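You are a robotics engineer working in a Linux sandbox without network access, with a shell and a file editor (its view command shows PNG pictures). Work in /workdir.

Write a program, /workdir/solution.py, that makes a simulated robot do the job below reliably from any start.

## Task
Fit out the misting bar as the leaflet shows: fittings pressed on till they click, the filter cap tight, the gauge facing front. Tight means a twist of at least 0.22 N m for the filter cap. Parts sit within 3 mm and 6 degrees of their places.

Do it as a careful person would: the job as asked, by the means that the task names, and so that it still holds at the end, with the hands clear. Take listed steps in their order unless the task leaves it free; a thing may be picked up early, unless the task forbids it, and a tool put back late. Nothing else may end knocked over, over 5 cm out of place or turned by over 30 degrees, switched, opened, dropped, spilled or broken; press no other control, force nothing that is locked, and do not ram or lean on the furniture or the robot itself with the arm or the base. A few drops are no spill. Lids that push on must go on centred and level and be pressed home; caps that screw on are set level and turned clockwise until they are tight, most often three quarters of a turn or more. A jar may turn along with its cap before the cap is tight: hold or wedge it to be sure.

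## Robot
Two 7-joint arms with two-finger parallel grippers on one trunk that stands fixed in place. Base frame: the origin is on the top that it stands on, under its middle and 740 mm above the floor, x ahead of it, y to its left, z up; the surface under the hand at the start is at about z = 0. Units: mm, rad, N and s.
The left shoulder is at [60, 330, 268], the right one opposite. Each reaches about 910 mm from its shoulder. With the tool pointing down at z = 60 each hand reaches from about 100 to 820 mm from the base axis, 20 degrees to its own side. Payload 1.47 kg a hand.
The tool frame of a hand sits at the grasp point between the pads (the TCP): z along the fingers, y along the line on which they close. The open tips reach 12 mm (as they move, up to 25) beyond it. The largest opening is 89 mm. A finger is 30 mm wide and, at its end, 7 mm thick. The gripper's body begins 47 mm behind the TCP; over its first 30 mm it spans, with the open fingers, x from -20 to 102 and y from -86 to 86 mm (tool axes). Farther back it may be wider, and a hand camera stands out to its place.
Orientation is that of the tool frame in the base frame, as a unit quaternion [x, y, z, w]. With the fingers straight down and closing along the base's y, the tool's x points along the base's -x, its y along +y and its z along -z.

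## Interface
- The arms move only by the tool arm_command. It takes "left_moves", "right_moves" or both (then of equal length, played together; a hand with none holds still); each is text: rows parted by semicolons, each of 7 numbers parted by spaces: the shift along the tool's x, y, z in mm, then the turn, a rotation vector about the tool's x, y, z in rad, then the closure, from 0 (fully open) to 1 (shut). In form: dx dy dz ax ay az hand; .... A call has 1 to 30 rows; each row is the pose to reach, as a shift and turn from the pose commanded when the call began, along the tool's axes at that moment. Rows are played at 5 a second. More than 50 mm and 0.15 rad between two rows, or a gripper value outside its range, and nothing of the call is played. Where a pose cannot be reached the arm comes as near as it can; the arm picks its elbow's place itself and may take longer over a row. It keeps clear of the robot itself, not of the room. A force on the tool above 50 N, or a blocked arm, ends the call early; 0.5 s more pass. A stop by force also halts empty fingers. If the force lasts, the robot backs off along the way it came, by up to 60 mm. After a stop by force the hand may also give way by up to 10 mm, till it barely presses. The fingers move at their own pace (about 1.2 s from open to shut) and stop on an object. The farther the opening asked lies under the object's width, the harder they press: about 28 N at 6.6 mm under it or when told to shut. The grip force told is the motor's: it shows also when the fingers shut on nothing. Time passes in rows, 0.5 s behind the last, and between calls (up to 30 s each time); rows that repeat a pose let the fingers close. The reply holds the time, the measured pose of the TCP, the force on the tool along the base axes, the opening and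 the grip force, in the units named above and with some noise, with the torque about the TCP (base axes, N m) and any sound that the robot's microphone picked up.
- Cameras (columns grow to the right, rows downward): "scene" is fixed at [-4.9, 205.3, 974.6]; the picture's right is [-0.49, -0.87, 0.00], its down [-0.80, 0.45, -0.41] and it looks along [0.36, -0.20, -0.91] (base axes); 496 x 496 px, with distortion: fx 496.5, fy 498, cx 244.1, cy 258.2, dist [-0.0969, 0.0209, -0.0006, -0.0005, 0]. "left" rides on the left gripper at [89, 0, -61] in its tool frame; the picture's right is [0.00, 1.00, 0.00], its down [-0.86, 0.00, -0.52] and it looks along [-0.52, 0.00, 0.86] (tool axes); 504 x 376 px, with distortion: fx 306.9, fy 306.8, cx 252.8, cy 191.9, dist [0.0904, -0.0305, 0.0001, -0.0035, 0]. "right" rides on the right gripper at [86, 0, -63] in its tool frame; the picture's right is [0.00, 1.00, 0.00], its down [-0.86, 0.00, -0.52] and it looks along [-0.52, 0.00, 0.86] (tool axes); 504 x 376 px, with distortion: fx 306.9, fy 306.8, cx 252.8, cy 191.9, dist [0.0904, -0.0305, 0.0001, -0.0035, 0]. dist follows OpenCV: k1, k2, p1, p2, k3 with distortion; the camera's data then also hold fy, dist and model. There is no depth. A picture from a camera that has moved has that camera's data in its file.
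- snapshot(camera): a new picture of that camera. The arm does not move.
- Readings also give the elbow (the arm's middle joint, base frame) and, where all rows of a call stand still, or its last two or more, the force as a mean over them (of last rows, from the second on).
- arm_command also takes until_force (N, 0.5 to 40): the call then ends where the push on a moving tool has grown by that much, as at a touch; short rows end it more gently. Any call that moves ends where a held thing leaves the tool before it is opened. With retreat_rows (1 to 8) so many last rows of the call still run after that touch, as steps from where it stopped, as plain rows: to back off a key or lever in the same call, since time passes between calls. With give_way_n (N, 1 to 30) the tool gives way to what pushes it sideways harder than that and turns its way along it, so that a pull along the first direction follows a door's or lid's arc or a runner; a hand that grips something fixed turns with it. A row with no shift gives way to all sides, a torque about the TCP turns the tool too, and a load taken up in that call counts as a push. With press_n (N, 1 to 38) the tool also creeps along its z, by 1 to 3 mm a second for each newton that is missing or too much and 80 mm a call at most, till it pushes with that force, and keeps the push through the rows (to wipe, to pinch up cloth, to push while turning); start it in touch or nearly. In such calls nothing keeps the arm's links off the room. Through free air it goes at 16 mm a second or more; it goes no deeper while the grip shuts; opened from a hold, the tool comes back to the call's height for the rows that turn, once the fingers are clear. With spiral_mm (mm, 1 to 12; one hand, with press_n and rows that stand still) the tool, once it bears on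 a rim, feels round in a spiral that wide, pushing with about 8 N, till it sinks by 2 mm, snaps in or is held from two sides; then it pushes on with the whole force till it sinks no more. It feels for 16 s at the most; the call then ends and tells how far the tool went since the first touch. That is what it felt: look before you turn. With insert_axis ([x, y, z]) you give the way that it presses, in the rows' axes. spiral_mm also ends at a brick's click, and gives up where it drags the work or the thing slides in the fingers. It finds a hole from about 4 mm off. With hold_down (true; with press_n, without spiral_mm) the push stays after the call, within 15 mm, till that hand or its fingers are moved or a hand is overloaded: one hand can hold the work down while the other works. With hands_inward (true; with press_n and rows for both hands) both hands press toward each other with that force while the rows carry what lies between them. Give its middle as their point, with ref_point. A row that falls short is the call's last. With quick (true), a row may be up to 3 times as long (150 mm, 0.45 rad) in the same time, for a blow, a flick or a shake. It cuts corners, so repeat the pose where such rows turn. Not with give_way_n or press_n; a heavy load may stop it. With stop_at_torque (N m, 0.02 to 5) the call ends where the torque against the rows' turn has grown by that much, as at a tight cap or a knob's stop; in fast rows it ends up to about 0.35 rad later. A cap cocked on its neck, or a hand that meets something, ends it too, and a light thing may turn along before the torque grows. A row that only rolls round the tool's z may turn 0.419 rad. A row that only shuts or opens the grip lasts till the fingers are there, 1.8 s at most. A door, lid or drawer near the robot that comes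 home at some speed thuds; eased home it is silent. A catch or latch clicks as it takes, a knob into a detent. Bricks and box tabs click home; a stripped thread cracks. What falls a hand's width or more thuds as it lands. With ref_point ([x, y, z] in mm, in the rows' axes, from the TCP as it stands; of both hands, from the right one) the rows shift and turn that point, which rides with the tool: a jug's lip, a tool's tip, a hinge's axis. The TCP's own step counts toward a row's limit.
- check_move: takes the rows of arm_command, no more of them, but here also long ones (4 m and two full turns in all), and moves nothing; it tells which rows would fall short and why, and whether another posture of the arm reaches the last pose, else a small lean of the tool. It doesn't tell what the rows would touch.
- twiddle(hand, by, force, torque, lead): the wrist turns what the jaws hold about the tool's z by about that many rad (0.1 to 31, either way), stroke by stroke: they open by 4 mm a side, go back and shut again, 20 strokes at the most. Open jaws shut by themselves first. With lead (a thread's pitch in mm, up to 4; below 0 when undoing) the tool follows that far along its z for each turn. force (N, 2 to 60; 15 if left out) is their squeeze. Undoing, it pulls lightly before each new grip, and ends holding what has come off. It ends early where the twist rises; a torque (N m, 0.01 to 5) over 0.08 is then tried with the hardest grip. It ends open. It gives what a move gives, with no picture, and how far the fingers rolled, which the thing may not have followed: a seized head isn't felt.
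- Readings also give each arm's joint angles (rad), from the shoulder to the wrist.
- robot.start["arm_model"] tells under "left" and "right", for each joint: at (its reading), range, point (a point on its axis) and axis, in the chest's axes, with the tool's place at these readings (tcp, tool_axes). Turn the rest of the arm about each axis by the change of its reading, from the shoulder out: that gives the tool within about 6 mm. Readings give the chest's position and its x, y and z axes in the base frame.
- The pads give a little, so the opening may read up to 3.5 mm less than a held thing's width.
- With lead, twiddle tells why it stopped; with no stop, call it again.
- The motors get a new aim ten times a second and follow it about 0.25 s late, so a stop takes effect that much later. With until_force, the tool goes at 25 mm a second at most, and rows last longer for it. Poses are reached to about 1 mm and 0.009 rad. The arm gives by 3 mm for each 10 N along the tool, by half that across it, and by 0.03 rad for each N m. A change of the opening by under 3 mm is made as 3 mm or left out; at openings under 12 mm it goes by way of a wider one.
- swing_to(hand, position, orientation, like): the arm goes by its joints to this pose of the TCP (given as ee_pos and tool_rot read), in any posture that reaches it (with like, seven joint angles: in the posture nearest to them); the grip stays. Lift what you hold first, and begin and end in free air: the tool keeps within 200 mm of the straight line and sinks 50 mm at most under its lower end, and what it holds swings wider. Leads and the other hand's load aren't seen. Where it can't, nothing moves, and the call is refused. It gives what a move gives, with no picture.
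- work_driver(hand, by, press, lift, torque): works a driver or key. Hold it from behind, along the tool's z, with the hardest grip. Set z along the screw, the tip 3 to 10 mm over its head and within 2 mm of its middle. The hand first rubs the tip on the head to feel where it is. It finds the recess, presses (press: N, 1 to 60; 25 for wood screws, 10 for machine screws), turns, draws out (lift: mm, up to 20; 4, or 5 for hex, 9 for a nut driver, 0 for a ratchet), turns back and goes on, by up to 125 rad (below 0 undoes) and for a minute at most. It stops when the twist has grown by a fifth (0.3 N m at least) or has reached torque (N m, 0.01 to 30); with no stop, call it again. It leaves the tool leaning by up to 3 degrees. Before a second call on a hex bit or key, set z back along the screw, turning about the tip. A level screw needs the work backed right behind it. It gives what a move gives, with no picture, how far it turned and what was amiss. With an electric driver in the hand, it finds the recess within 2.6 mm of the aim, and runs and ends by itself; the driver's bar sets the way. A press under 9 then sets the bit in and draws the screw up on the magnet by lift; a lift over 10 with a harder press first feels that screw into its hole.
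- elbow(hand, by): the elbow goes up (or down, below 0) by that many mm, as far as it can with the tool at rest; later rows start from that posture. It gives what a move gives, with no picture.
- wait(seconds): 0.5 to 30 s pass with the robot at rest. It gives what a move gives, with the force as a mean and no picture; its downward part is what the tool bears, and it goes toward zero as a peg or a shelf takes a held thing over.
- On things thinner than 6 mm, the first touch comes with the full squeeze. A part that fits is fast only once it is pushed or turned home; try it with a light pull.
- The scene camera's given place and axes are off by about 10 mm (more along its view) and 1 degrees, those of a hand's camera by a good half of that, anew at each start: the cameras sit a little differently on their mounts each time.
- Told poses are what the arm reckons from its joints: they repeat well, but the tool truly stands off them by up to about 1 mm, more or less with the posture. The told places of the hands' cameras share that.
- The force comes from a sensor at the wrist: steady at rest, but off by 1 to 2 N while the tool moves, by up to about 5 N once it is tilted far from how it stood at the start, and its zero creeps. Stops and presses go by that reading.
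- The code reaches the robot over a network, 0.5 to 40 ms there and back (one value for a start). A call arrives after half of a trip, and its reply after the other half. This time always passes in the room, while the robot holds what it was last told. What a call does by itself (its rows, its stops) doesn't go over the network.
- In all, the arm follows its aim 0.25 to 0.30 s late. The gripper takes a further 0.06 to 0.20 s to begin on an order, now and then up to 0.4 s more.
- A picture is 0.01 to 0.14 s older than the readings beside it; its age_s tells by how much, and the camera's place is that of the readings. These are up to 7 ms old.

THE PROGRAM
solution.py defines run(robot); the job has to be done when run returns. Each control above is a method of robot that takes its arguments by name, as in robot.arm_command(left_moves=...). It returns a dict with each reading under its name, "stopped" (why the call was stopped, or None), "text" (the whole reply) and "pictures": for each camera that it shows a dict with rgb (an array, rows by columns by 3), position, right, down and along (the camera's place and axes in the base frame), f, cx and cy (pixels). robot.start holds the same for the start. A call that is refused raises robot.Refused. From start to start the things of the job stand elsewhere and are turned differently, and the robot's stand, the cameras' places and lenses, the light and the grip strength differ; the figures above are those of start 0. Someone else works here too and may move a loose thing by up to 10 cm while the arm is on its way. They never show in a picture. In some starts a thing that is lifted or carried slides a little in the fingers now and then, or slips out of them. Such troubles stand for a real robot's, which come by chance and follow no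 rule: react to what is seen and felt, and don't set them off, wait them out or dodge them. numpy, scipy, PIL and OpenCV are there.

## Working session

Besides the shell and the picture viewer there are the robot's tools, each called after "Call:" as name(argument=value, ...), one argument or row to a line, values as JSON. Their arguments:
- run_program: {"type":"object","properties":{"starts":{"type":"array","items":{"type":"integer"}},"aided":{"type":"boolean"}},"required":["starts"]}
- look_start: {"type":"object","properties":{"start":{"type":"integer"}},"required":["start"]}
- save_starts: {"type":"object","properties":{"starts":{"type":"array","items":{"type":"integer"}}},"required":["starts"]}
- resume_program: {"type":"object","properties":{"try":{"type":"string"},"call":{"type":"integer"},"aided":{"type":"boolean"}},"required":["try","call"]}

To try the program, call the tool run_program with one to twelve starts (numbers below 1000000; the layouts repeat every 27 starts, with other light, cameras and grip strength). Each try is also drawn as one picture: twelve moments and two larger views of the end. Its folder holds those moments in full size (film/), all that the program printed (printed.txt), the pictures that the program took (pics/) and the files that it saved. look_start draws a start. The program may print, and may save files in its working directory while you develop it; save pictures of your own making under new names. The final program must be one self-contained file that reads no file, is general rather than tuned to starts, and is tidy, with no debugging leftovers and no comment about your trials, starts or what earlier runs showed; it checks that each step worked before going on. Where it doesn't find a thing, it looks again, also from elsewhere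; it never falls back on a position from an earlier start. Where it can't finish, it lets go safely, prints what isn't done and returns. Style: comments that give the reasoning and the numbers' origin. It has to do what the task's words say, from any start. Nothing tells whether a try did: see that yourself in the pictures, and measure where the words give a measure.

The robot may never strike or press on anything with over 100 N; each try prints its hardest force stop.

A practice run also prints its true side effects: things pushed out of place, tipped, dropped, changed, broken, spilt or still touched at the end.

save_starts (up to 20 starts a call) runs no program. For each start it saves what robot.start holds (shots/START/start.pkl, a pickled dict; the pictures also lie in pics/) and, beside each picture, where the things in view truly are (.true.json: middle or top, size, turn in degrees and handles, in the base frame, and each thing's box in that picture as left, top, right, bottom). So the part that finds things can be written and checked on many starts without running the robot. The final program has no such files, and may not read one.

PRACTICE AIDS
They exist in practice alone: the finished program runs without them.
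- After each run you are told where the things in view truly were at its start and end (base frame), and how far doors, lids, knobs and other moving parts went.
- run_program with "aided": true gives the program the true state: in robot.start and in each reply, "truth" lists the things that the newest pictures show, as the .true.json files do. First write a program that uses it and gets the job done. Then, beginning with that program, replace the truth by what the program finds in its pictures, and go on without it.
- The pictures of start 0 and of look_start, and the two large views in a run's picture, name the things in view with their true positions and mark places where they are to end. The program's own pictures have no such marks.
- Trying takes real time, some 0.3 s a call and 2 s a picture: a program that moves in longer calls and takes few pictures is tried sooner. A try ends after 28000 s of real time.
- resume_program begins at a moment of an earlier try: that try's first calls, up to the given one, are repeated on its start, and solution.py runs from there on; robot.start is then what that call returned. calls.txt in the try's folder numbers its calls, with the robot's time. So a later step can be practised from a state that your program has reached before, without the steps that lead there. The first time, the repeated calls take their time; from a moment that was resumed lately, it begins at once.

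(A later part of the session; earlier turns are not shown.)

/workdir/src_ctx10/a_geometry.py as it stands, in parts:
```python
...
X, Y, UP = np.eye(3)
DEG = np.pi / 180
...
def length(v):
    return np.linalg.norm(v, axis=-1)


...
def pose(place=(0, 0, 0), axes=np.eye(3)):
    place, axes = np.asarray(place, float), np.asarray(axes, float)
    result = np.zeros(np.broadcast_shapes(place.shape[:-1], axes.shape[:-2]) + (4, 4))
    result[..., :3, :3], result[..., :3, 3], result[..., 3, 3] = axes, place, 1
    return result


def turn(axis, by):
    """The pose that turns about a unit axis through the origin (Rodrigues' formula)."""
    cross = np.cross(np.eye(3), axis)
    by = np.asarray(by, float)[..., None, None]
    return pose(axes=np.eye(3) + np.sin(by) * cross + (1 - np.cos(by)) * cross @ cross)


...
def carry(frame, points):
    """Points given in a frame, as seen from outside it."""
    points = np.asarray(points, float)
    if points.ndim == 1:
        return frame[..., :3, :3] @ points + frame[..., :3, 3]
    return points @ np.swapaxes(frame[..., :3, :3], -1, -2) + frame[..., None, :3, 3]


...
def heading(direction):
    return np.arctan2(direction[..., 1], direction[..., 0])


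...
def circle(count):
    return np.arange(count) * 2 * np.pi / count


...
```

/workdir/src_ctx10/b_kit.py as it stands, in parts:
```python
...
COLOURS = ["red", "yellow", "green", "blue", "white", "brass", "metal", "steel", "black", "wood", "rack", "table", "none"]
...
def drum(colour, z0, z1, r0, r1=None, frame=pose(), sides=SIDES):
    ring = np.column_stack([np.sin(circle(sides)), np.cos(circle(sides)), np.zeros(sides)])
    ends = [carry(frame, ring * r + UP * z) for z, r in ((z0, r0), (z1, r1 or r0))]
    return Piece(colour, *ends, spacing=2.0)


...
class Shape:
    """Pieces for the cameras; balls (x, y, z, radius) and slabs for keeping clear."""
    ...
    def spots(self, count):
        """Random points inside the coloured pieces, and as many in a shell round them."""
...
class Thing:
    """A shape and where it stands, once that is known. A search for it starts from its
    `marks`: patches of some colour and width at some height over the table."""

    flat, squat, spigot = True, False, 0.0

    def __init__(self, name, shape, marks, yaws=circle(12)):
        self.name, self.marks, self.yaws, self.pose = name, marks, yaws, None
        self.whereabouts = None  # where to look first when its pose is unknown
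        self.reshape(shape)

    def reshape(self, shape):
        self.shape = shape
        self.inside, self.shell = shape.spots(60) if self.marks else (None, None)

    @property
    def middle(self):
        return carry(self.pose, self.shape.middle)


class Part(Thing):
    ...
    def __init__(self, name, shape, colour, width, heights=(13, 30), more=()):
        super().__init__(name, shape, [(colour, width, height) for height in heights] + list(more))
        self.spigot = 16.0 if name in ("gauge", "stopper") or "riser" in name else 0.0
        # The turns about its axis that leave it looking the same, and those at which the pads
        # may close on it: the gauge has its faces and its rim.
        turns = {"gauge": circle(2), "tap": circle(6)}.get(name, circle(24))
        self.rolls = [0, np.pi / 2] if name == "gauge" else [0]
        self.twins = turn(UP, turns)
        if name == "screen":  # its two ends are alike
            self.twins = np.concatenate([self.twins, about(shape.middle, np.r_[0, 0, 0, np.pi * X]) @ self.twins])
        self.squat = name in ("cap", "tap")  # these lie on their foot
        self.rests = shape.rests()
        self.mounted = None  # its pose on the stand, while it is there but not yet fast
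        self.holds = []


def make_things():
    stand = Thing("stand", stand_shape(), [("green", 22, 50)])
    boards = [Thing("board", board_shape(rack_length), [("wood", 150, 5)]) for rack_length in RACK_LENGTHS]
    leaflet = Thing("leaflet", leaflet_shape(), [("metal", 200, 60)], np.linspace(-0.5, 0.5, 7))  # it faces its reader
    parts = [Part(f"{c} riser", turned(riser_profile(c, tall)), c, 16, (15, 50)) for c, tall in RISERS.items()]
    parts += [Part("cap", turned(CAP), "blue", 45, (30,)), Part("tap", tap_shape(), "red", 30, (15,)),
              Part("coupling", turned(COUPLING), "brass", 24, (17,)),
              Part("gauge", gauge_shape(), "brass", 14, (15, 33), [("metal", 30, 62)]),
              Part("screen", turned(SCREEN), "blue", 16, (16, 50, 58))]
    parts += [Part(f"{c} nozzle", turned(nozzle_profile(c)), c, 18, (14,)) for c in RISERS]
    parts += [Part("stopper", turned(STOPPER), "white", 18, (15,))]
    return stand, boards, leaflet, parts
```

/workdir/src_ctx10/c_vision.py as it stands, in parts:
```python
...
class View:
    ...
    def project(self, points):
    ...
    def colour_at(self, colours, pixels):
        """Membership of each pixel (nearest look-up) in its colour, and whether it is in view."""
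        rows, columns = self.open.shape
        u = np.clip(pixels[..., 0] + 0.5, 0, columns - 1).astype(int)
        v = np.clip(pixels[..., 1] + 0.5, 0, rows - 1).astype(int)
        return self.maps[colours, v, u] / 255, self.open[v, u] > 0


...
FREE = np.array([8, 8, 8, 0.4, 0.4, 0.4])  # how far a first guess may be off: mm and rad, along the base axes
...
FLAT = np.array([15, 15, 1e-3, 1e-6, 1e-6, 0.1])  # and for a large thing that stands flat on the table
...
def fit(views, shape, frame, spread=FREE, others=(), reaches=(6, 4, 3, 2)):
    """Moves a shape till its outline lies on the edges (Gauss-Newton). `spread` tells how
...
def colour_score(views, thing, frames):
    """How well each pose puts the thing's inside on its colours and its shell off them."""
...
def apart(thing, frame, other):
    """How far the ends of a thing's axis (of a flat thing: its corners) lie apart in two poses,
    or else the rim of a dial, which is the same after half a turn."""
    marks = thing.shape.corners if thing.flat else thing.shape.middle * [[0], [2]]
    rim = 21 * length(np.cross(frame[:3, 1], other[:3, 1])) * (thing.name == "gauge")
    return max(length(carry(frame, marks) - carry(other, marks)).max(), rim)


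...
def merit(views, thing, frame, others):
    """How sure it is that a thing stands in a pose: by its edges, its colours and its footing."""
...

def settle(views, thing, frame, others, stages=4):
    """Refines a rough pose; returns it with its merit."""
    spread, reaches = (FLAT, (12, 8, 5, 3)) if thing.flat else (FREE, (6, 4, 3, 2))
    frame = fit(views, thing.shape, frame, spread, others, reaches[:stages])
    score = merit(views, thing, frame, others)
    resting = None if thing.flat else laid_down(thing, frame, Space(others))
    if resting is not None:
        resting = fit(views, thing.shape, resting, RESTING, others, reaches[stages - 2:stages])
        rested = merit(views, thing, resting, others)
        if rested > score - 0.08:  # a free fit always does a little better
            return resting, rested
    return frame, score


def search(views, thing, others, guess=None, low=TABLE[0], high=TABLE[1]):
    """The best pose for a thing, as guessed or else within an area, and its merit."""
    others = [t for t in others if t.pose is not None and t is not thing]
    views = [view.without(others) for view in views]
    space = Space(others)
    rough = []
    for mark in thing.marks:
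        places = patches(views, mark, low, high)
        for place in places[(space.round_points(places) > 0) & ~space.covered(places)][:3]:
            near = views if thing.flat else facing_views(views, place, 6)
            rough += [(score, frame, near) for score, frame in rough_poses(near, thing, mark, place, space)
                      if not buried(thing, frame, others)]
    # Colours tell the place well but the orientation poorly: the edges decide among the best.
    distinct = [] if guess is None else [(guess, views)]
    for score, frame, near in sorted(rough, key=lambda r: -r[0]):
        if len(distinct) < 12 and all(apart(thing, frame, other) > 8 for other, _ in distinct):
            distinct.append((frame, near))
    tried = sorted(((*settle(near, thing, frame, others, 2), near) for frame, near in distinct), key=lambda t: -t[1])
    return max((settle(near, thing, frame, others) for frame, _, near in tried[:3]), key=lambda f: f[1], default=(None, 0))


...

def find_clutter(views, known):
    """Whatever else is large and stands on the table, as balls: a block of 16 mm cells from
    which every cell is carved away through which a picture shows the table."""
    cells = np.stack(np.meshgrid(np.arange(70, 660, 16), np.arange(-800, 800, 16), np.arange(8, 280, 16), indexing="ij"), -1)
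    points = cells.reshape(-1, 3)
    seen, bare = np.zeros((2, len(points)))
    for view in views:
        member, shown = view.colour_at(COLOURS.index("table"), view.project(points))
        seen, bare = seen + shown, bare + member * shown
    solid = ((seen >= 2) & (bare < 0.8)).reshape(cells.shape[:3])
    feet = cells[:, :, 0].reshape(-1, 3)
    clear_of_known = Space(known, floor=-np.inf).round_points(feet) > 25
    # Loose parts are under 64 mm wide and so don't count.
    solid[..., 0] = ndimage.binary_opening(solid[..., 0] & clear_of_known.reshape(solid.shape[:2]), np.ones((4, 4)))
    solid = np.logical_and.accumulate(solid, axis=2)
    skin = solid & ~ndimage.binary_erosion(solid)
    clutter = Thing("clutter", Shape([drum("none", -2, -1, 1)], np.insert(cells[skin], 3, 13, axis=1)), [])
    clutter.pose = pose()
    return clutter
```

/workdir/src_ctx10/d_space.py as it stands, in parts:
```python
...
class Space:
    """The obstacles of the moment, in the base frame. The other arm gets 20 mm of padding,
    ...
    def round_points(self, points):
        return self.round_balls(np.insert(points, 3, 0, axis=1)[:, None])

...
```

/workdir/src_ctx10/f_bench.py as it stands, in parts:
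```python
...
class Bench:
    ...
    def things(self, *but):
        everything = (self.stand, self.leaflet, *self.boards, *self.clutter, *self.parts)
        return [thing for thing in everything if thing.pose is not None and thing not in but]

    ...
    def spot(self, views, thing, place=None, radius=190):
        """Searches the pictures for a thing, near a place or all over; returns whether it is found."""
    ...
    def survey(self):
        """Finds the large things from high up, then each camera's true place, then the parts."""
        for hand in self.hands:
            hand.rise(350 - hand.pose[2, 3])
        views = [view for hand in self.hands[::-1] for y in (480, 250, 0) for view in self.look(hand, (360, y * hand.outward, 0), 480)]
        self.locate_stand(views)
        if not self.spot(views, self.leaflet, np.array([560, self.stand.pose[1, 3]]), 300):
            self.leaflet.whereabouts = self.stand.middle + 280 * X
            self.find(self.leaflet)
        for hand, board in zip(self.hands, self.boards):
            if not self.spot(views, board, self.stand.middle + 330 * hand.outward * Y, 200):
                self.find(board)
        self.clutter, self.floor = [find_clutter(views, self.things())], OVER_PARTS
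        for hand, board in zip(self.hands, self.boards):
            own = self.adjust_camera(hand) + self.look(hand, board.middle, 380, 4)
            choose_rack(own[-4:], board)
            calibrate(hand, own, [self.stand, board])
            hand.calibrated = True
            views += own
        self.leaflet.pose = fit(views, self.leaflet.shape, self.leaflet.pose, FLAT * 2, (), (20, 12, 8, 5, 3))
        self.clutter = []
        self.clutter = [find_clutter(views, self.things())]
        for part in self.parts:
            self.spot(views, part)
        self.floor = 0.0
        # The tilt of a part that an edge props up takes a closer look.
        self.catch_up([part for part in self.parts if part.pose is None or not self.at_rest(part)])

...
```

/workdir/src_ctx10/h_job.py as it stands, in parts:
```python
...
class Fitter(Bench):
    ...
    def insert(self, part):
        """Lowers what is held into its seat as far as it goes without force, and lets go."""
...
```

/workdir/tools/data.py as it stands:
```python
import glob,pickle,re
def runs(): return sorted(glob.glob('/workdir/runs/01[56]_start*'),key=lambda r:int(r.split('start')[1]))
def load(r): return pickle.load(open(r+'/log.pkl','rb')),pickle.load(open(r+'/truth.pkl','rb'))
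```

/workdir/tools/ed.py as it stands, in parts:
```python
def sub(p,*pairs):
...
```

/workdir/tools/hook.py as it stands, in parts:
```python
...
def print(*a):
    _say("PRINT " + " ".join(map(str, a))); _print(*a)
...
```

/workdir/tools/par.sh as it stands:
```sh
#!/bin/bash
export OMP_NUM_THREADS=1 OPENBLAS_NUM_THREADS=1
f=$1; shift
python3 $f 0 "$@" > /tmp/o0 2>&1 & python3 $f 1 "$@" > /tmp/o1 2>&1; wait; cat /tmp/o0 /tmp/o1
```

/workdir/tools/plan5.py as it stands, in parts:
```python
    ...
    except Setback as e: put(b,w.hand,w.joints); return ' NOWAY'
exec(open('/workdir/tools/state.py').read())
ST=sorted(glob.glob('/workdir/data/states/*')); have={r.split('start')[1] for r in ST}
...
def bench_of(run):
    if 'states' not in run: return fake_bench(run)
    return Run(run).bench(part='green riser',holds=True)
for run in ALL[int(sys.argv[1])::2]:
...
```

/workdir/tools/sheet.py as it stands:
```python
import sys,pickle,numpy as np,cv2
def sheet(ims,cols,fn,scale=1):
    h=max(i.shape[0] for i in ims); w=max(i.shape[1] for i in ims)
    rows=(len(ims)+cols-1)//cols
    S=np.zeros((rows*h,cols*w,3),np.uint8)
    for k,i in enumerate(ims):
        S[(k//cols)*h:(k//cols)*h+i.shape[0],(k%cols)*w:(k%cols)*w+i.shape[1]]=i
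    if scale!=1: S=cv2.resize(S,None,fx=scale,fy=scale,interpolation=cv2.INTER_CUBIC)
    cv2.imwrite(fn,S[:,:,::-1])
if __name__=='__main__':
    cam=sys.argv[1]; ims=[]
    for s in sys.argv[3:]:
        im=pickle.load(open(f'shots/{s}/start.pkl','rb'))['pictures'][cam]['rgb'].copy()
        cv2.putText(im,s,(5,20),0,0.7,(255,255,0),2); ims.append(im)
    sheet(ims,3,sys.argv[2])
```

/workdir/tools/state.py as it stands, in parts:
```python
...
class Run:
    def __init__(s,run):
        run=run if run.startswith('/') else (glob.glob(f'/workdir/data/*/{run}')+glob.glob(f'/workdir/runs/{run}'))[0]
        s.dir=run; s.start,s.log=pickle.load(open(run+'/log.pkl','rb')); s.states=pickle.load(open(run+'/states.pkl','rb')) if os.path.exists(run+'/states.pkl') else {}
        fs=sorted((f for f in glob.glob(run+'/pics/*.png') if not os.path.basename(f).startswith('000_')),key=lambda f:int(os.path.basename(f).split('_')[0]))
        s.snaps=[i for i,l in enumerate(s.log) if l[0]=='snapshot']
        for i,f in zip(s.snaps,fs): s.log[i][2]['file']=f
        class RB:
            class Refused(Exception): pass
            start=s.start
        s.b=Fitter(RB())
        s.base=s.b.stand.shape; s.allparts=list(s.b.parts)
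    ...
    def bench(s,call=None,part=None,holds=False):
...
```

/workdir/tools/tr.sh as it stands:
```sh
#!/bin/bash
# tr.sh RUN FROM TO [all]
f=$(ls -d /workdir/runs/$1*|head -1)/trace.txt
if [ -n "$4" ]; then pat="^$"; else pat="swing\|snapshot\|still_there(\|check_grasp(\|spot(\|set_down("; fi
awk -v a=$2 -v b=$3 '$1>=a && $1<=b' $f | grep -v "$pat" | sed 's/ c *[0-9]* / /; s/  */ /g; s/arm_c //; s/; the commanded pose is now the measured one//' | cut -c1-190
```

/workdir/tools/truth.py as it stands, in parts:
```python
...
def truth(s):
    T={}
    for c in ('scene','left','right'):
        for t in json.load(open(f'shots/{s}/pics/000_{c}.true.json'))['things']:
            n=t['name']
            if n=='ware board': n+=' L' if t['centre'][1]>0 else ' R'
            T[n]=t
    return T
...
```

```bash
cd /workdir; python3 - <<'E'
exec(open('tools/ed.py').read())
sub('c_vision.py',(('def find_clutter',None),'''def find_clutter(views, known):
    """Whatever else is large and stands on the table, as balls: a block of 16 mm cells from
    which every cell is carved away through which a picture shows the table. Over 200 mm from
    the job's things there is no need to go, so there what was not seen counts as taken."""
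    cells = np.stack(np.meshgrid(np.arange(70, 660, 16), np.arange(-800, 800, 16), np.arange(8, 280, 16), indexing="ij"), -1)
    seen, bare = np.zeros((2, *cells.shape[:3]))
    for view in views:
        member, shown = view.colour_at(COLOURS.index("table"), view.project(cells))
        seen, bare = seen + shown, bare + member * shown
    room = Space(known, floor=-np.inf).round_points(cells[:, :, 0].reshape(-1, 3)).reshape(cells.shape[:2])
    solid = (bare < 0.8) & ((seen >= 2) | (room[..., None] > 200))
    # Loose parts are under 64 mm wide and so don't count.
    solid[..., 0] = ndimage.binary_opening(solid[..., 0] & (room > 25), np.ones((4, 4)))
    solid = np.logical_and.accumulate(solid, axis=2)
    skin = solid & ~ndimage.binary_erosion(solid, border_value=1)
    skin[..., -1] = solid[..., -1]
    clutter = Thing("clutter", Shape([drum("none", -2, -1, 1)], np.insert(cells[skin], 3, 13, axis=1)), [])
    clutter.pose = pose()
    return clutter
'''))
E
tools/build.sh dev; cat tools/replay.py | head -20; cat > tools/reclutter.py <<'E'
exec(open('/workdir/tools/state.py').read())
ims=[]
runs_=[r for r in sorted(glob.glob('/workdir/runs/03[23]_*'))+sorted(glob.glob('/workdir/data/03*/*')) if len(glob.glob(r+'/pics/*.png'))>20]
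runs_=list({r.split('/')[-1]:r for r in runs_}.values())
for run in runs_[int(sys.argv[1])::2]:
    R=Run(run); st=R.states['green riser']
    ns=[n+1 for n,i in enumerate(R.snaps) if i<st['call']][:24]
    views=[R.view(n) for n in ns]
    b=R.bench(part='green riser'); old=b.clutter[0].shape.balls; b.clutter=[]
    c=find_clutter(views,b.things(*b.parts)); B=c.shape.balls
    print(run[-11:],len(old),len(B))
    pickle.dump(B,open('/workdir/data/clutter_'+run.split('/')[-1]+'.pkl','wb'))
    im=np.zeros((50*3,105*3,3),np.uint8)
    for x,y,z,_ in B[np.argsort(B[:,2])]:
        u,v=int((800-y)/16*3),int((700-x)/16*3); im[v:v+3,u:u+3]=(255-int(z*.9),60,int(z*.9))
    for x,y,z,_ in Space(b.things()).balls:
        u,v=int((800-y)/16*3),int((700-x)/16*3)
        if 0<=v<150 and 0<=u<315: im[v,u]=255
    cv2.putText(im,run.split('start')[1],(150,145),0,.5,(0,255,255))
    cv2.imwrite('/workdir/view/cl_'+run.split('/')[-1]+'.png',im)
E
tools/par.sh tools/reclutter.py; python3 - <<'E'
import cv2,glob,numpy as np
ims=[cv2.copyMakeBorder(cv2.imread(f),2,2,2,2,0,value=(90,90,90)) for f in sorted(glob.glob('/workdir/view/cl_*.png'))]
while len(ims)%4: ims.append(0*ims[0])
cv2.imwrite('/workdir/view/a.png',np.vstack([np.hstack(ims[i:i+4]) for i in range(0,len(ims),4)]))
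E
```

```text
2542 solution.py
"""exec this; replay(run, upto) re-runs the present sources on a recorded try and returns the Fitter at that call."""
exec(open('/workdir/tools/dev.py').read())
import re as _re
class Stop(BaseException): pass
def load_run(run):
    run=glob.glob(f'/workdir/runs/{run}*')[0] if not run.startswith('/') else run
    start,log=pickle.load(open(run+'/log.pkl','rb'))
    fs=iter(sorted((f for f in glob.glob(run+'/pics/*.png') if not os.path.basename(f).startswith('000_')),key=lambda f:int(os.path.basename(f).split('_')[0])))
    for c,p in start['pictures'].items(): p['rgb']=cv2.imread(f'{run}/pics/000_{c}.png')[:,:,::-1]
    for name,k,r in log:
        if name=='snapshot': r['file']=next(fs)
    return start,log
def with_rgb(r):
    if 'file' in r:
        r={**r,'pictures':{c:{**p,'rgb':cv2.imread(r['file'])[:,:,::-1]} for c,p in r['pictures'].items()}}
    return r
class ReplayRobot:
    class Refused(Exception): pass
    def __init__(s,run,upto=None): s.start,s.log=load_run(run); s.n=0; s.upto=len(s.log) if upto is None else upto
    def __getattr__(s,name):
/032_start1 1285 1632
032_start19 665 2345
032_start20 1493 1738
032_start24 1203 1747
/032_start4 1579 1537
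/032_start6 1341 1542
033_start10 1501 1732
033_start14 776 1731
033_start17 905 1699
033_start19 629 2301
033_start22 603 1621
/033_start8 1352 1843
032_start16 2016 1587
/032_start2 1708 1746
032_start22 609 1632
032_start26 1317 1571
/032_start5 1536 1768
/032_start7 1200 2051
033_start11 795 1647
033_start15 1667 2315
033_start18 1732 1635
033_start21 1771 1426
033_start26 1244 1566
/033_start9 1169 1438
```

View /workdir/view/a.png

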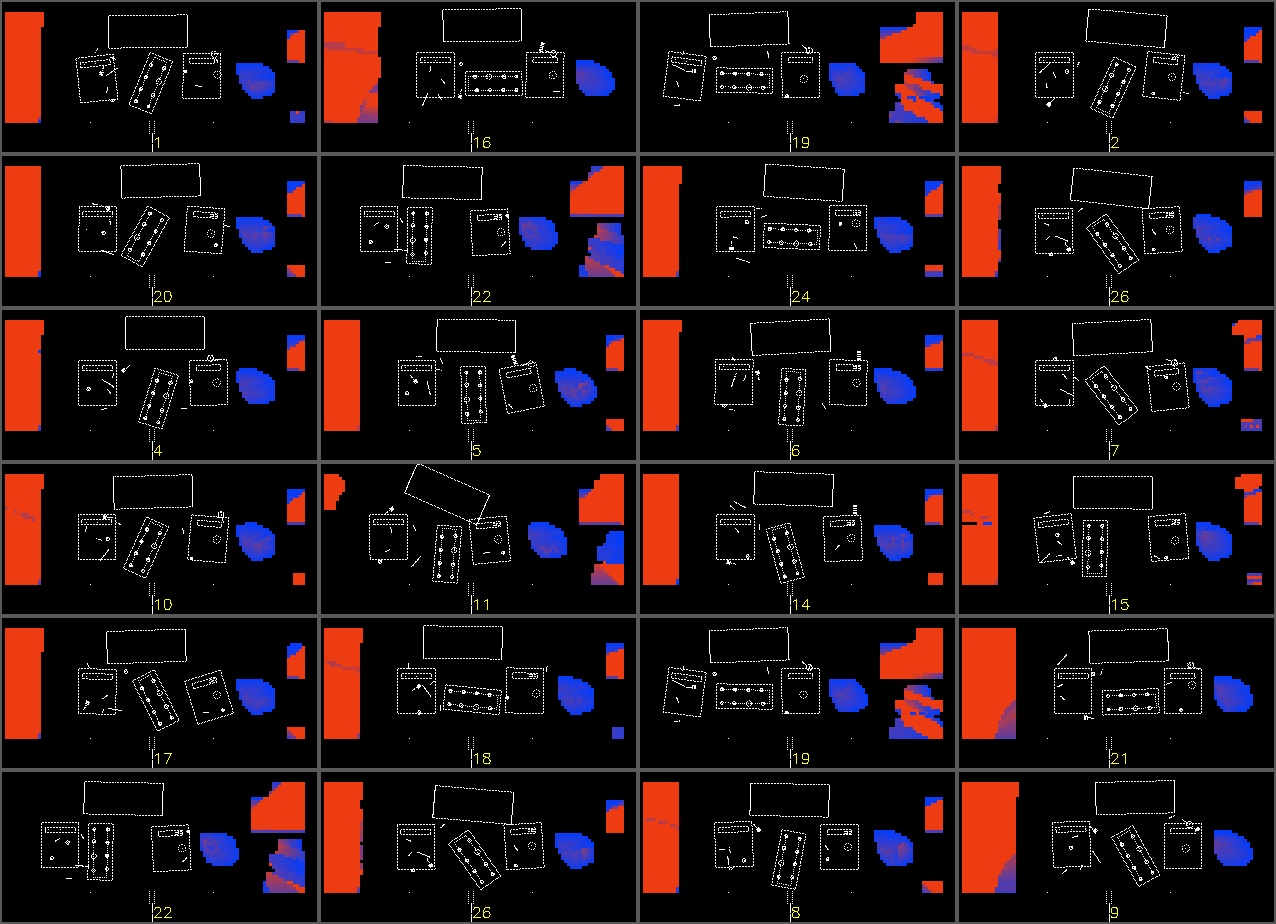

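```bash
cd /workdir; tools/tr.sh 033_start11 0 110 | grep -v "^ *[0-9]* t *[0-9.]* \. " | head -30; python3 - <<'E'
exec(open('/workdir/tools/state.py').read())
R=Run('033_start11')
views=[R.view(n) for n in range(1,25)]
print([ (t['name'],t['centre'],t.get('yaw')) for v in views[:6] for t in v.truth.values() if 'leaf' in t['name']][:2])
b=R.bench(part='green riser'); L=b.leaflet
print(L.pose[:3,3],heading(L.pose[:3,0])/DEG)
ims=[]
for n,v in enumerate(views[:9]):
    im=v.rgb.copy()
    for p in v.project(carry(L.pose,L.shape.points)):
        if abs(p).max()<2000: cv2.circle(im,(int(p[0]),int(p[1])),2,(255,0,255),-1)
    ims.append(cv2.resize(im,None,fx=.8,fy=.8))
cv2.imwrite('view/a.png',np.vstack([np.hstack(ims[i:i+3]) for i in range(0,9,3)])[...,::-1])
E
grep -n "^def \|^class " tools/dev.py tools/replay.py tools/state.py
```

```text
 0 t 0.0 survey()
 19 t 30.4 spot -> True at[554 123 133]
 19 t 30.4 spot -> True at[316 447 13]
 19 t 30.4 spot -> False
 19 t 30.4 find(board)
 25 t 39.9 spot -> True at[292 -113 13]
 32 t 50.1 spot -> True at[289 -112 13]
 32 t 50.1 find -> None at[289 -112 13]
 32 t 50.1 adjust_camera(left)
 42 t 61.6 adjust_camera -> (.,.,.,.,.)
 50 t 69.5 adjust_camera(right)
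 63 t 89.1 adjust_camera -> (.,.,.,.,.)
 71 t 97.4 spot -> True err[-0.2 -0.7 -0.7] tilt 0.1/0 at[390 499 73]
 71 t 97.4 spot -> True err[0.0 -0.6 0.2] tilt 0.0/0 at[390 439 61]
 71 t 97.4 spot -> True err[-1.0 0.0 -1.1] tilt 92.5/92 at[178 294 9]
 71 t 97.4 spot -> True err[-0.3 -1.0 -0.2] tilt 0.0/0 at[298 -144 22]
 71 t 97.4 spot -> True err[-0.2 -0.6 -1.7] tilt 20.9/22 at[179 484 11]
 71 t 97.4 spot -> True err[-0.0 -0.5 -0.3] tilt 90.0/90 at[451 435 13]
 71 t 97.4 spot -> True err[-0.9 -0.5 -1.1] tilt 0.0/0 at[377 -137 46]
 71 t 97.4 spot -> True err[-1.0 -0.6 -1.1] tilt 0.0/0 at[227 -173 33]
 71 t 97.4 spot -> True err[0.3 -1.3 -1.0] tilt 91.1/90 at[239 443 17]
 71 t 97.4 spot -> True err[-0.4 -0.7 -0.3] tilt 91.1/91 at[361 302 9]
 71 t 97.4 spot -> True err[0.2 -0.7 -0.7] tilt 91.1/90 at[349 426 17]
 71 t 97.4 spot -> True err[-0.3 -1.1 -0.8] tilt 99.8/99 at[227 -81 19]
 71 t 97.4 catch_up((tap,screen))
 71 t 97.4 find(tap)
 79 t 143.3 find -> None err[0.2 -0.2 0.4] tilt 22.3/22 at[179 485 13]
 79 t 143.3 find(screen)
 87 t 157.3 find -> None err[-0.7 0.2 -0.9] tilt 0.0/0 at[227 -172 33]
 87 t 157.3 fit_out(green riser)
[('leaflet', [479.0, -780.0, 133.0], -90.0), ('leaflet', [537.0, 111.0, 133.0], -90.0)]
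[461.77 162.16   0.  ] -23.875508902581068
tools/dev.py:8:class FakeHand:
tools/dev.py:11:def views_of(run,corr=False):
tools/dev.py:19:def flat(t,extra=0): return pose((t['centre'][0],t['centre'][1],0))@turn(UP,t['yaw']*DEG+extra)
tools/dev.py:20:def overlay(v,items,zoom=3,size=None,centre=None,others=()):
tools/dev.py:30:def err(th,T):
tools/dev.py:38:def furniture(T):
tools/replay.py:4:class Stop(BaseException): pass
tools/replay.py:5:def load_run(run):
tools/replay.py:13:def with_rgb(r):
tools/replay.py:17:class ReplayRobot:
tools/replay.py:29:def replay(run,upto=None):
tools/replay.py:34:def local_of(b,fn):
tools/replay.py:40:def all_views(run,hands=None):
tools/state.py:3:class Run:
```

View /workdir/view/a.png

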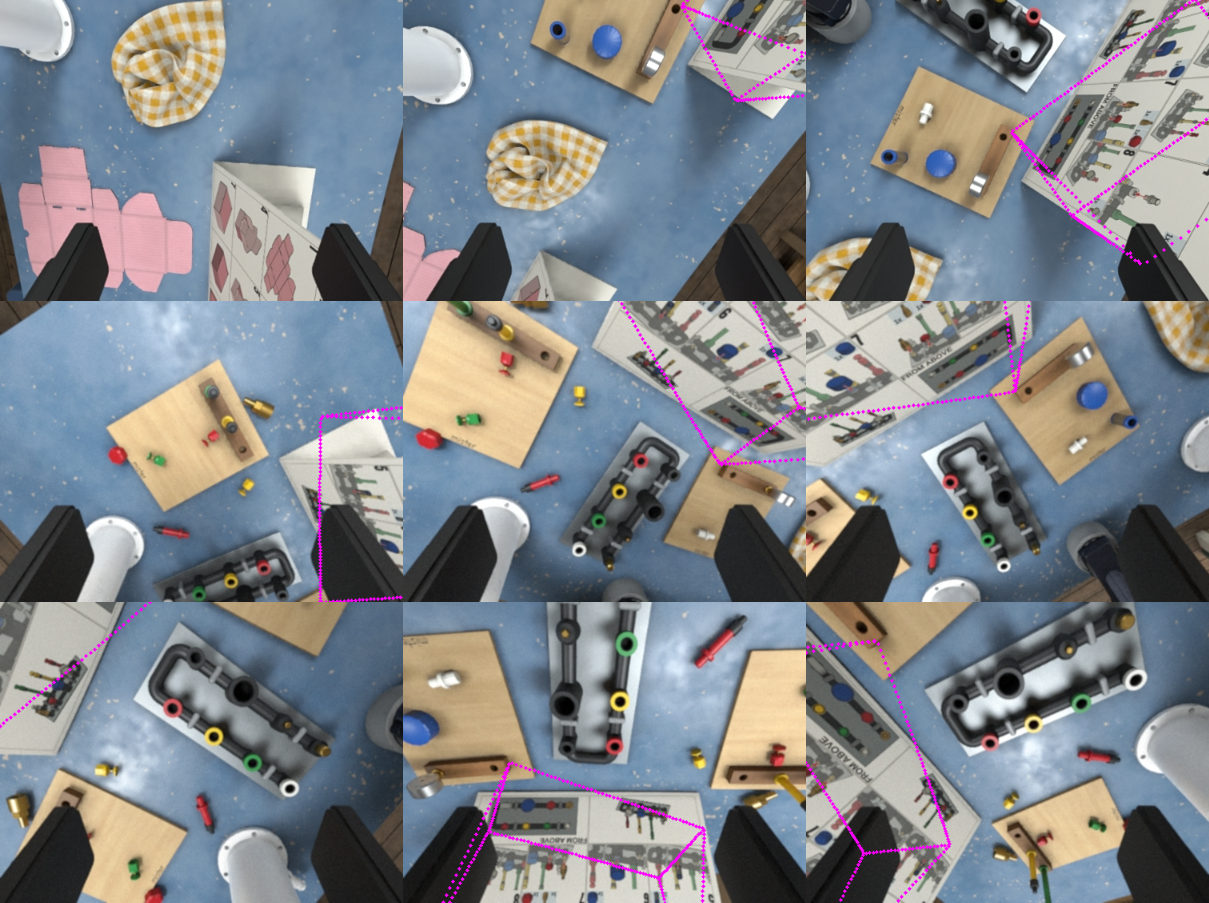

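```bash
cd /workdir; cat > tools/leaf.py <<'E'
exec(open('/workdir/tools/state.py').read())
runs_=[r for r in sorted(glob.glob('/workdir/runs/03[23]_*'))+sorted(glob.glob('/workdir/data/03*/*')) if len(glob.glob(r+'/pics/*.png'))>20]
runs_=list({r.split('/')[-1]:r for r in runs_}.values())
for run in runs_[int(sys.argv[1])::2]:
    R=Run(run); st=R.states['green riser']
    views=[R.view(n) for n in range(1,7)]
    T=[t for v in views for t in v.truth.values() if t['name']=='leaflet']
    t=min(T,key=lambda t:abs(t['centre'][1]-st['poses']['stand'][1,3]))
    b=R.bench(part='green riser'); b.clutter=[]; L=b.leaflet
    true=pose((*t['centre'][:2],0))@turn(UP,(t['yaw']+90)*DEG)@pose((-96.5,0,0))
    rec=apart(L,L.pose,true)
    for h in b.hands: h.correction=pose()
    for x in b.boards+b.parts: x.pose=None
    out=[]; t0=time.time()
    for k in range(4):
        L.pose=None; L.reshape(L.shape); place=np.array([560,b.stand.pose[1,3]])
        f,s=search(views,L,b.things(),None,np.maximum(place-300,(80,-800)),place+300)
        out.append(f"{apart(L,f,true):.0f}/{s:.2f}")
    f,s=settle(views,L,true,[b.stand])
    print(run[-11:],f"yaw {t['yaw']+90:.0f} rec {rec:.0f} true {apart(L,f,true):.0f}/{s:.2f} c{colour_score(views,L,f):.2f}",*out,f"{time.time()-t0:.0f}s",flush=True)
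E
tools/par.sh tools/leaf.py
```

```text
/032_start1 yaw 1 rec 3 true 7/0.38 c0.45 128/0.32 7/0.46 4/0.45 13/0.37 1s
032_start19 yaw 3 rec 6 true 10/0.49 c0.54 11/0.47 11/0.47 79/0.31 10/0.50 1s
032_start20 yaw 2 rec 4 true 3/0.48 c0.50 3/0.47 3/0.51 3/0.48 34/0.35 2s
032_start24 yaw -3 rec 3 true 4/0.49 c0.50 4/0.56 4/0.52 4/0.54 4/0.49 2s
/032_start4 yaw 0 rec 4 true 6/0.49 c0.57 6/0.46 65/0.37 6/0.47 101/0.31 2s
/032_start6 yaw 3 rec 4 true 9/0.43 c0.49 9/0.50 9/0.49 9/0.44 9/0.43 1s
033_start10 yaw 2 rec 4 true 7/0.38 c0.51 59/0.31 9/0.44 15/0.33 10/0.42 2s
033_start14 yaw -2 rec 3 true 8/0.43 c0.55 24/0.34 64/0.30 6/0.31 8/0.43 2s
033_start17 yaw 2 rec 2 true 5/0.50 c0.49 5/0.54 5/0.50 35/0.31 5/0.50 1s
033_start19 yaw 3 rec 6 true 6/0.45 c0.46 11/0.46 9/0.39 11/0.47 46/0.32 1s
033_start22 yaw -1 rec 4 true 13/0.34 c0.39 8/0.36 13/0.35 13/0.34 13/0.35 1s
/033_start8 yaw -1 rec 4 true 6/0.47 c0.50 6/0.47 6/0.45 6/0.50 6/0.47 2s
032_start16 yaw 1 rec 4 true 11/0.39 c0.48 14/0.35 14/0.42 13/0.42 14/0.39 2s
/032_start2 yaw -5 rec 3 true 16/0.41 c0.48 16/0.40 16/0.41 16/0.42 16/0.41 2s
032_start22 yaw -1 rec 5 true 12/0.34 c0.39 13/0.37 13/0.39 23/0.30 6/0.34 2s
032_start26 yaw 2 rec 66 true 14/0.32 c0.36 11/0.36 188/0.25 15/0.38 167/0.27 2s
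/032_start5 yaw -1 rec 3 true 3/0.52 c0.56 6/0.53 6/0.53 93/0.34 3/0.55 2s
/032_start7 yaw 3 rec 4 true 11/0.47 c0.58 11/0.42 90/0.29 10/0.41 11/0.47 2s
033_start11 yaw 0 rec 111 true 12/0.39 c0.46 81/0.30 127/0.27 12/0.46 26/0.34 2s
033_start15 yaw 0 rec 4 true 6/0.53 c0.65 6/0.46 6/0.46 6/0.47 6/0.53 2s
033_start18 yaw -1 rec 3 true 11/0.45 c0.53 11/0.41 11/0.45 57/0.27 11/0.46 2s
033_start21 yaw 2 rec 4 true 5/0.48 c0.53 5/0.49 5/0.50 5/0.50 5/0.47 1s
033_start26 yaw 2 rec 64 true 13/0.33 c0.38 39/0.27 14/0.34 23/0.29 148/0.24 2s
/033_start9 yaw 2 rec 5 true 13/0.42 c0.52 14/0.44 14/0.41 14/0.42 14/0.44 2s
```

```bash
cd /workdir; cat > tools/leaf2.py <<'E'
exec(open('/workdir/tools/state.py').read())
runs_=[r for r in sorted(glob.glob('/workdir/runs/03[23]_*'))+sorted(glob.glob('/workdir/data/03*/*')) if len(glob.glob(r+'/pics/*.png'))>20]
runs_=list({r.split('/')[-1]:r for r in runs_}.values())
def settle2(views, thing, frame, others, stages=4):
    frame = fit(views, thing.shape, frame, FLAT*SP, others, RE[:stages+len(RE)-4])
    return frame, merit(views, thing, frame, others)
settle=settle2
V=[((12,8,5,3),1,240),((24,12,8,5,3),2,60),((40,24,12,8,5,3),2,60),((40,24,12,8,5,3),2,240)]
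res=[[] for v in V]; sc=[[] for v in V]
for run in runs_[int(sys.argv[1])::2]:
    R=Run(run); st=R.states['green riser']
    views=[R.view(n) for n in range(1,7)]
    T=[t for v in views for t in v.truth.values() if t['name']=='leaflet']
    t=min(T,key=lambda t:abs(t['centre'][1]-st['poses']['stand'][1,3]))
    b=R.bench(part='green riser'); b.clutter=[]; L=b.leaflet
    true=pose((*t['centre'][:2],0))@turn(UP,(t['yaw']+90)*DEG)@pose((-96.5,0,0))
    for h in b.hands: h.correction=pose()
    for x in b.boards+b.parts: x.pose=None
    for j,(RE,SP,N) in enumerate(V):
      for k in range(4):
        L.pose=None; L.inside,L.shell=L.shape.spots(N); place=np.array([560,b.stand.pose[1,3]])
        f,s=search(views,L,b.things(),None,np.maximum(place-300,(80,-800)),place+300)
        res[j].append(apart(L,f,true)); sc[j].append(s)
for v,r,s in zip(V,res,sc): print(v,np.sort(r)[-8:].round(),np.sort(s)[:3].round(2))
E
tools/par.sh tools/leaf2.py
```

```text
((12, 8, 5, 3), 1, 240) [ 11.  11.  13.  13.  13.  15. 115. 120.] [0.28 0.3  0.31]
((24, 12, 8, 5, 3), 2, 60) [ 13.  13.  32.  44.  76. 109. 116. 131.] [0.27 0.29 0.3 ]
((40, 24, 12, 8, 5, 3), 2, 60) [ 11.  13.  13.  13.  13.  77. 116. 174.] [0.21 0.3  0.32]
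((40, 24, 12, 8, 5, 3), 2, 240) [ 11.  11.  11.  13.  13.  13.  13. 116.] [0.29 0.35 0.35]
((12, 8, 5, 3), 1, 240) [ 15.  15.  15.  16.  16.  16.  16. 139.] [0.24 0.34 0.34]
((24, 12, 8, 5, 3), 2, 60) [15. 16. 16. 16. 16. 26. 53. 54.] [0.26 0.27 0.29]
((40, 24, 12, 8, 5, 3), 2, 60) [ 15.  15.  15.  16.  16.  16.  16. 178.] [0.29 0.33 0.34]
((40, 24, 12, 8, 5, 3), 2, 240) [15. 15. 15. 15. 16. 16. 16. 16.] [0.33 0.34 0.34]
```

```bash
cd /workdir; python3 - <<'E'
exec(open('tools/ed.py').read())
sub('b_kit.py',
('''    flat, squat, spigot = True, False, 0.0

    def __init__(self, name, shape, marks, yaws=circle(12)):
        self.name, self.marks, self.yaws, self.pose = name, marks, yaws, None
''','''    flat, squat, spigot = True, False, 0.0

    def __init__(self, name, shape, marks, yaws=circle(12), reaches=(12, 8, 5, 3)):
        self.name, self.marks, self.yaws, self.pose = name, marks, yaws, None
        self.reaches = reaches  # how many pixels off its edges are looked for, from the first fit to the last
'''),
('shape.spots(60) if','shape.spots(240 if self.flat else 60) if'),
('''[(colour, width, height) for height in heights] + list(more))''','''[(colour, width, height) for height in heights] + list(more), reaches=(6, 4, 3, 2))'''),
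('''np.linspace(-0.5, 0.5, 7))  # it faces its reader''','''np.linspace(-0.5, 0.5, 7), (40, 24, 12, 8, 5, 3))  # it faces its reader'''))
sub('c_vision.py',
('''def settle(views, thing, frame, others, stages=4):''','''def settle(views, thing, frame, others, quick=False):'''),
('''    spread, reaches = (FLAT, (12, 8, 5, 3)) if thing.flat else (FREE, (6, 4, 3, 2))
    frame = fit(views, thing.shape, frame, spread, others, reaches[:stages])
''','''    reaches = thing.reaches[:-2] if quick else thing.reaches
    frame = fit(views, thing.shape, frame, FLAT if thing.flat else FREE, others, reaches)
'''),
('reaches[stages - 2:stages])','reaches[-2:])'),
('settle(near, thing, frame, others, 2)','settle(near, thing, frame, others, quick=True)'))
sub('f_bench.py',
('''        self.leaflet.pose = fit(views, self.leaflet.shape, self.leaflet.pose, FLAT * 2, (), (20, 12, 8, 5, 3))
        self.clutter = []
''','''        self.clutter, middle = [], self.leaflet.middle[:2]
        self.leaflet.pose, _ = search(views, self.leaflet, self.things(), self.leaflet.pose, middle - 200, middle + 200)
'''))
E
tools/build.sh dev; cat > tools/leaf3.py <<'E'
exec(open('/workdir/tools/state.py').read())
runs_=[r for r in sorted(glob.glob('/workdir/runs/03[23]_*'))+sorted(glob.glob('/workdir/data/03*/*')) if len(glob.glob(r+'/pics/*.png'))>20]
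runs_=list({r.split('/')[-1]:r for r in runs_}.values())
for run in runs_[int(sys.argv[1])::2]:
    R=Run(run); st=R.states['green riser']
    views=[R.view(n) for n in range(1,25)]
    T=[t for v in views for t in v.truth.values() if t['name']=='leaflet']
    t=min(T,key=lambda t:abs(t['centre'][1]-st['poses']['stand'][1,3]))
    b=R.bench(part='green riser'); b.clutter=[]; L=b.leaflet
    true=pose((*t['centre'][:2],0))@turn(UP,(t['yaw']+90)*DEG)@pose((-96.5,0,0))
    for x in b.parts: x.pose=None
    t0=time.time(); m=L.middle[:2]; f,s=search(views,L,b.things(),None,m-200,m+200); t1=time.time()-t0
    out=f"{run[-7:]} {apart(L,f,true):.0f}/{s:.2f} {t1:.0f}s"; L.pose=f
    B=[x.pose for x in b.boards]
    for h in b.hands: h.correction=pose()
    for k in range(3):
        for x in b.boards: x.pose=None
        for x,p,h in zip(b.boards,B,b.hands):
            ok=b.spot(views[:6],x,b.stand.middle+330*h.outward*Y,200)
            out+=f" {length(x.middle-carry(p,x.shape.middle)):.0f}" if ok else " X"
    print(out,flush=True)
E
tools/par.sh tools/leaf3.py
```

```text
2543 solution.py
_start1 3/0.54 3s 3 5 3 5 3 5
start19 6/0.57 2s 7 10 7 10 7 10
start20 4/0.56 2s 5 3 5 3 5 3
start24 4/0.57 3s 3 2 3 2 3 2
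_start4 4/0.53 2s 4 7 4 7 4 7
_start6 4/0.54 2s 6 7 6 7 6 7
start10 4/0.56 3s 5 6 5 6 5 6
start14 3/0.55 3s 8 9 8 9 8 9
start17 2/0.55 3s 9 2 12 2 11 2
start19 6/0.56 2s 7 9 7 9 7 9
start22 4/0.58 3s 7 2 7 2 7 2
_start8 4/0.53 2s 5 2 5 2 5 2
start16 4/0.54 2s 6 5 6 5 7 5
_start2 3/0.52 2s 2 7 2 7 2 7
start22 5/0.57 3s 7 3 7 3 7 3
start26 4/0.49 3s 5 4 5 4 5 4
_start5 3/0.56 4s 2 7 2 6 2 6
_start7 4/0.53 3s 6 5 6 5 6 5
start11 3/0.59 4s 10 6 10 6 10 6
start15 4/0.58 2s 6 6 6 6 6 6
start18 3/0.52 2s 8 7 8 7 8 7
start21 3/0.59 2s 2 4 2 4 2 4
start26 4/0.52 4s 6 4 6 4 6 4
_start9 5/0.52 2s 11 8 11 8 11 8
```

```bash
cd /workdir; grep -n "PRINT" data/033/033_start11/trace.txt | head -4 | cut -c1-150; n=$(grep "PRINT" data/033/033_start11/trace.txt | head -1 | awk '{print $1}'); tools/tr.sh 033_start11 $((n-22)) $((n+1)) all | cut -c1-170 | head -50
```

```text
970: 542 t1040.2 c  132   PRINT cap: no longer in place: cap
1175: 674 t1282.2 c  149   PRINT coupling: the right arm finds no way to its rest
1203: 682 t1307.8 c  152   PRINT coupling: the right arm finds no way to its rest
1211: 683 t1309.3 c  153   PRINT coupling: the right arm finds no way to its rest
 520 t 988.8 . swing r n1 p[253.5 -250.0 487.7] f[0.2 0.5 0.3] tz-0.04 g0.0 q[0.5 -0.8 -0.0 2.0 -0.1 1.9 -0.6]
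 521 t 990.8 . swing r n1 p[394.9 25.2 232.6] f[0.2 1.2 0.3] tz0.18 g0.0 q[0.5 0.4 0.0 1.7 0.7 1.6 -0.4]
 522 t 990.8 . snapshot #111 right
 522 t 990.8 locate_load: views 3 score 0.46 foot[-2.1 -0.1 -0.7] tilt 1.3 each[0.43 0.43 0.30] doubt 0.10
 523 t 993.6 . swing r n1 p[337.8 -186.1 421.5] f[-0.1 0.8 0.5] tz-0.01 g0.0 q[0.4 -0.5 0.0 1.9 0.0 1.7 -0.4]
 524 t 996.1 . swing r n1 p[188.9 -593.2 372.9] f[0.8 0.9 0.1] tz0.08 g0.0 q[-1.1 -0.3 -0.0 1.9 -0.0 1.9 -0.4]
 525 t 999.3 . swing r n1 p[-185.2 -444.5 342.9] f[0.6 0.7 0.9] tz-0.07 g0.0 q[-2.6 -0.1 -0.1 1.9 -0.0 2.1 -0.4]
 525 t 999.3 sight_load -> True err[-0.6 -0.1 -1.2] tilt 1.3/0
 526 t1000.4 . l n1 {'until_force': 6.0} p[238.6 87.4 130.1] f[-0.4 -0.4 -0.6] tz-0.02 g23.6
 526 t1000.4 set_down(@[238.8 87.1 104.3], 13.00)
 527 t1003.7 . l n14 {'until_force': 4} p[238.7 87.4 103.9] f[-0.4 -0.3 -0.6] tz-0.02 g23.6
 527 t1003.7 set_down -> -0.35
 527 t1003.7 let_go(37.00)
 528 t1004.8 . l n1 p[238.6 87.3 104.9] f[-0.3 -0.5 -0.4] tz-0.02 g36.4
 529 t1006.0 . l n3 p[238.8 87.5 125.4] f[-0.4 -0.8 0.0] tz-0.02 g36.4
 530 t1007.1 . l n3 p[238.7 87.8 235.5] f[0.1 -0.5 -0.3] tz0.00 g36.4
 531 t1008.4 . l n1 p[238.6 87.8 234.9] f[-0.4 -0.4 -0.4] tz-0.02 g0.0
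 531 t1008.4 press(screen)
 531 t1008.4 touch_top(screen)
 531 t1008.4 come_over(screen, <l c0.0 phi10 lean10u w0 o0 h0.7 q[1.0 -0.4 0.0 2.6 -0.1 1.1 -2.2]>)
 532 t1014.5 . swing l n1 p[241.6 93.6 286.2] f[-0.3 -0.2 -0.4] tz-0.01 g0.0 q[1.0 -0.5 0.0 2.3 -0.1 1.5 -2.2]
 533 t1014.5 . snapshot #112 left
 533 t1014.5 still_there(., stand, 1.00)
 533 t1014.5 still_there -> True err[-0.2 -0.9] yaw-0.2 at[220 129 93]
 533 t1014.5 come_over -> @[242.2 93.4 111.0]
 534 t1021.0 . l n6 {'until_force': 6.0} p[241.8 93.6 141.1] f[-0.4 -0.1 -0.5] tz-0.02 g0.0
 535 t1025.1 . l n19 {'until_force': 3} p[242.1 93.6 109.5] f[-0.4 0.0 0.3] tz-0.02 g0.0 STOP stopped in row 18 (left hand): the force on the tool changed by as much as w
 535 t1025.1 touch_top -> @[242.2 93.4 111.0]
 536 t1026.6 . l n5 p[241.8 94.0 119.2] f[-0.4 0.0 -0.5] tz-0.03 g0.0
 537 t1027.8 . l n3 p[242.3 94.5 234.7] f[-0.4 -0.1 -0.9] tz-0.02 g0.0
 537 t1027.8 fit_out -> True
 537 t1027.8 fit_out(cap)
 537 t1027.8 mount(cap)
 537 t1027.8 take(cap, <l c1.5 phi15 lean15u w48 o61 h1.4 q[1.0 0.4 0.0 1.9 0.3 0.9 -1.9]>)
 538 t1031.8 . swing l n1 p[303.1 -141.5 239.7] f[-0.3 0.4 0.3] tz0.01 g0.0 q[1.0 0.2 0.0 1.8 0.3 1.2 -1.8]
 539 t1033.3 . l n1 p[303.0 -141.5 239.8] f[-0.2 0.3 -0.2] tz0.01 g61.6
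 540 t1033.3 . snapshot #113 left
 540 t1033.3 still_there(., cap, 0.30)
 540 t1033.3 still_there -> True err[0.1 -0.6 -0.2] tilt 0.0/0 at[298 -144 22]
 540 t1033.3 still_there(., gauge, 0.00)
 540 t1033.3 still_there -> True err[-0.9 -0.5 -1.1] tilt 0.0/0 at[377 -137 46]
 541 t1040.2 . l n7 {'until_force': 6.0} p[302.8 -141.2 83.9] f[-0.2 0.3 -0.2] tz0.02 g61.6
 542 t1040.2 . snapshot #114 left
 542 t1040.2 still_there(., cap, 0.30)
 542 t1040.2 still_there -> False err[-23.9 -58.6 -0.2] tilt 0.0/0 at[298 -144 22]
 542 t1040.2 still_there(., gauge, 0.00)
 542 t1040.2 still_there -> True err[-0.9 -0.5 -1.1] tilt 0.0/0 at[377 -137 46]
 542 t1040.2 take XX Moved: no longer in place: cap
 542 t1040.2 mount XX Moved: no longer in place: cap
 542 t1040.2 PRINT cap: no longer in place: cap
```

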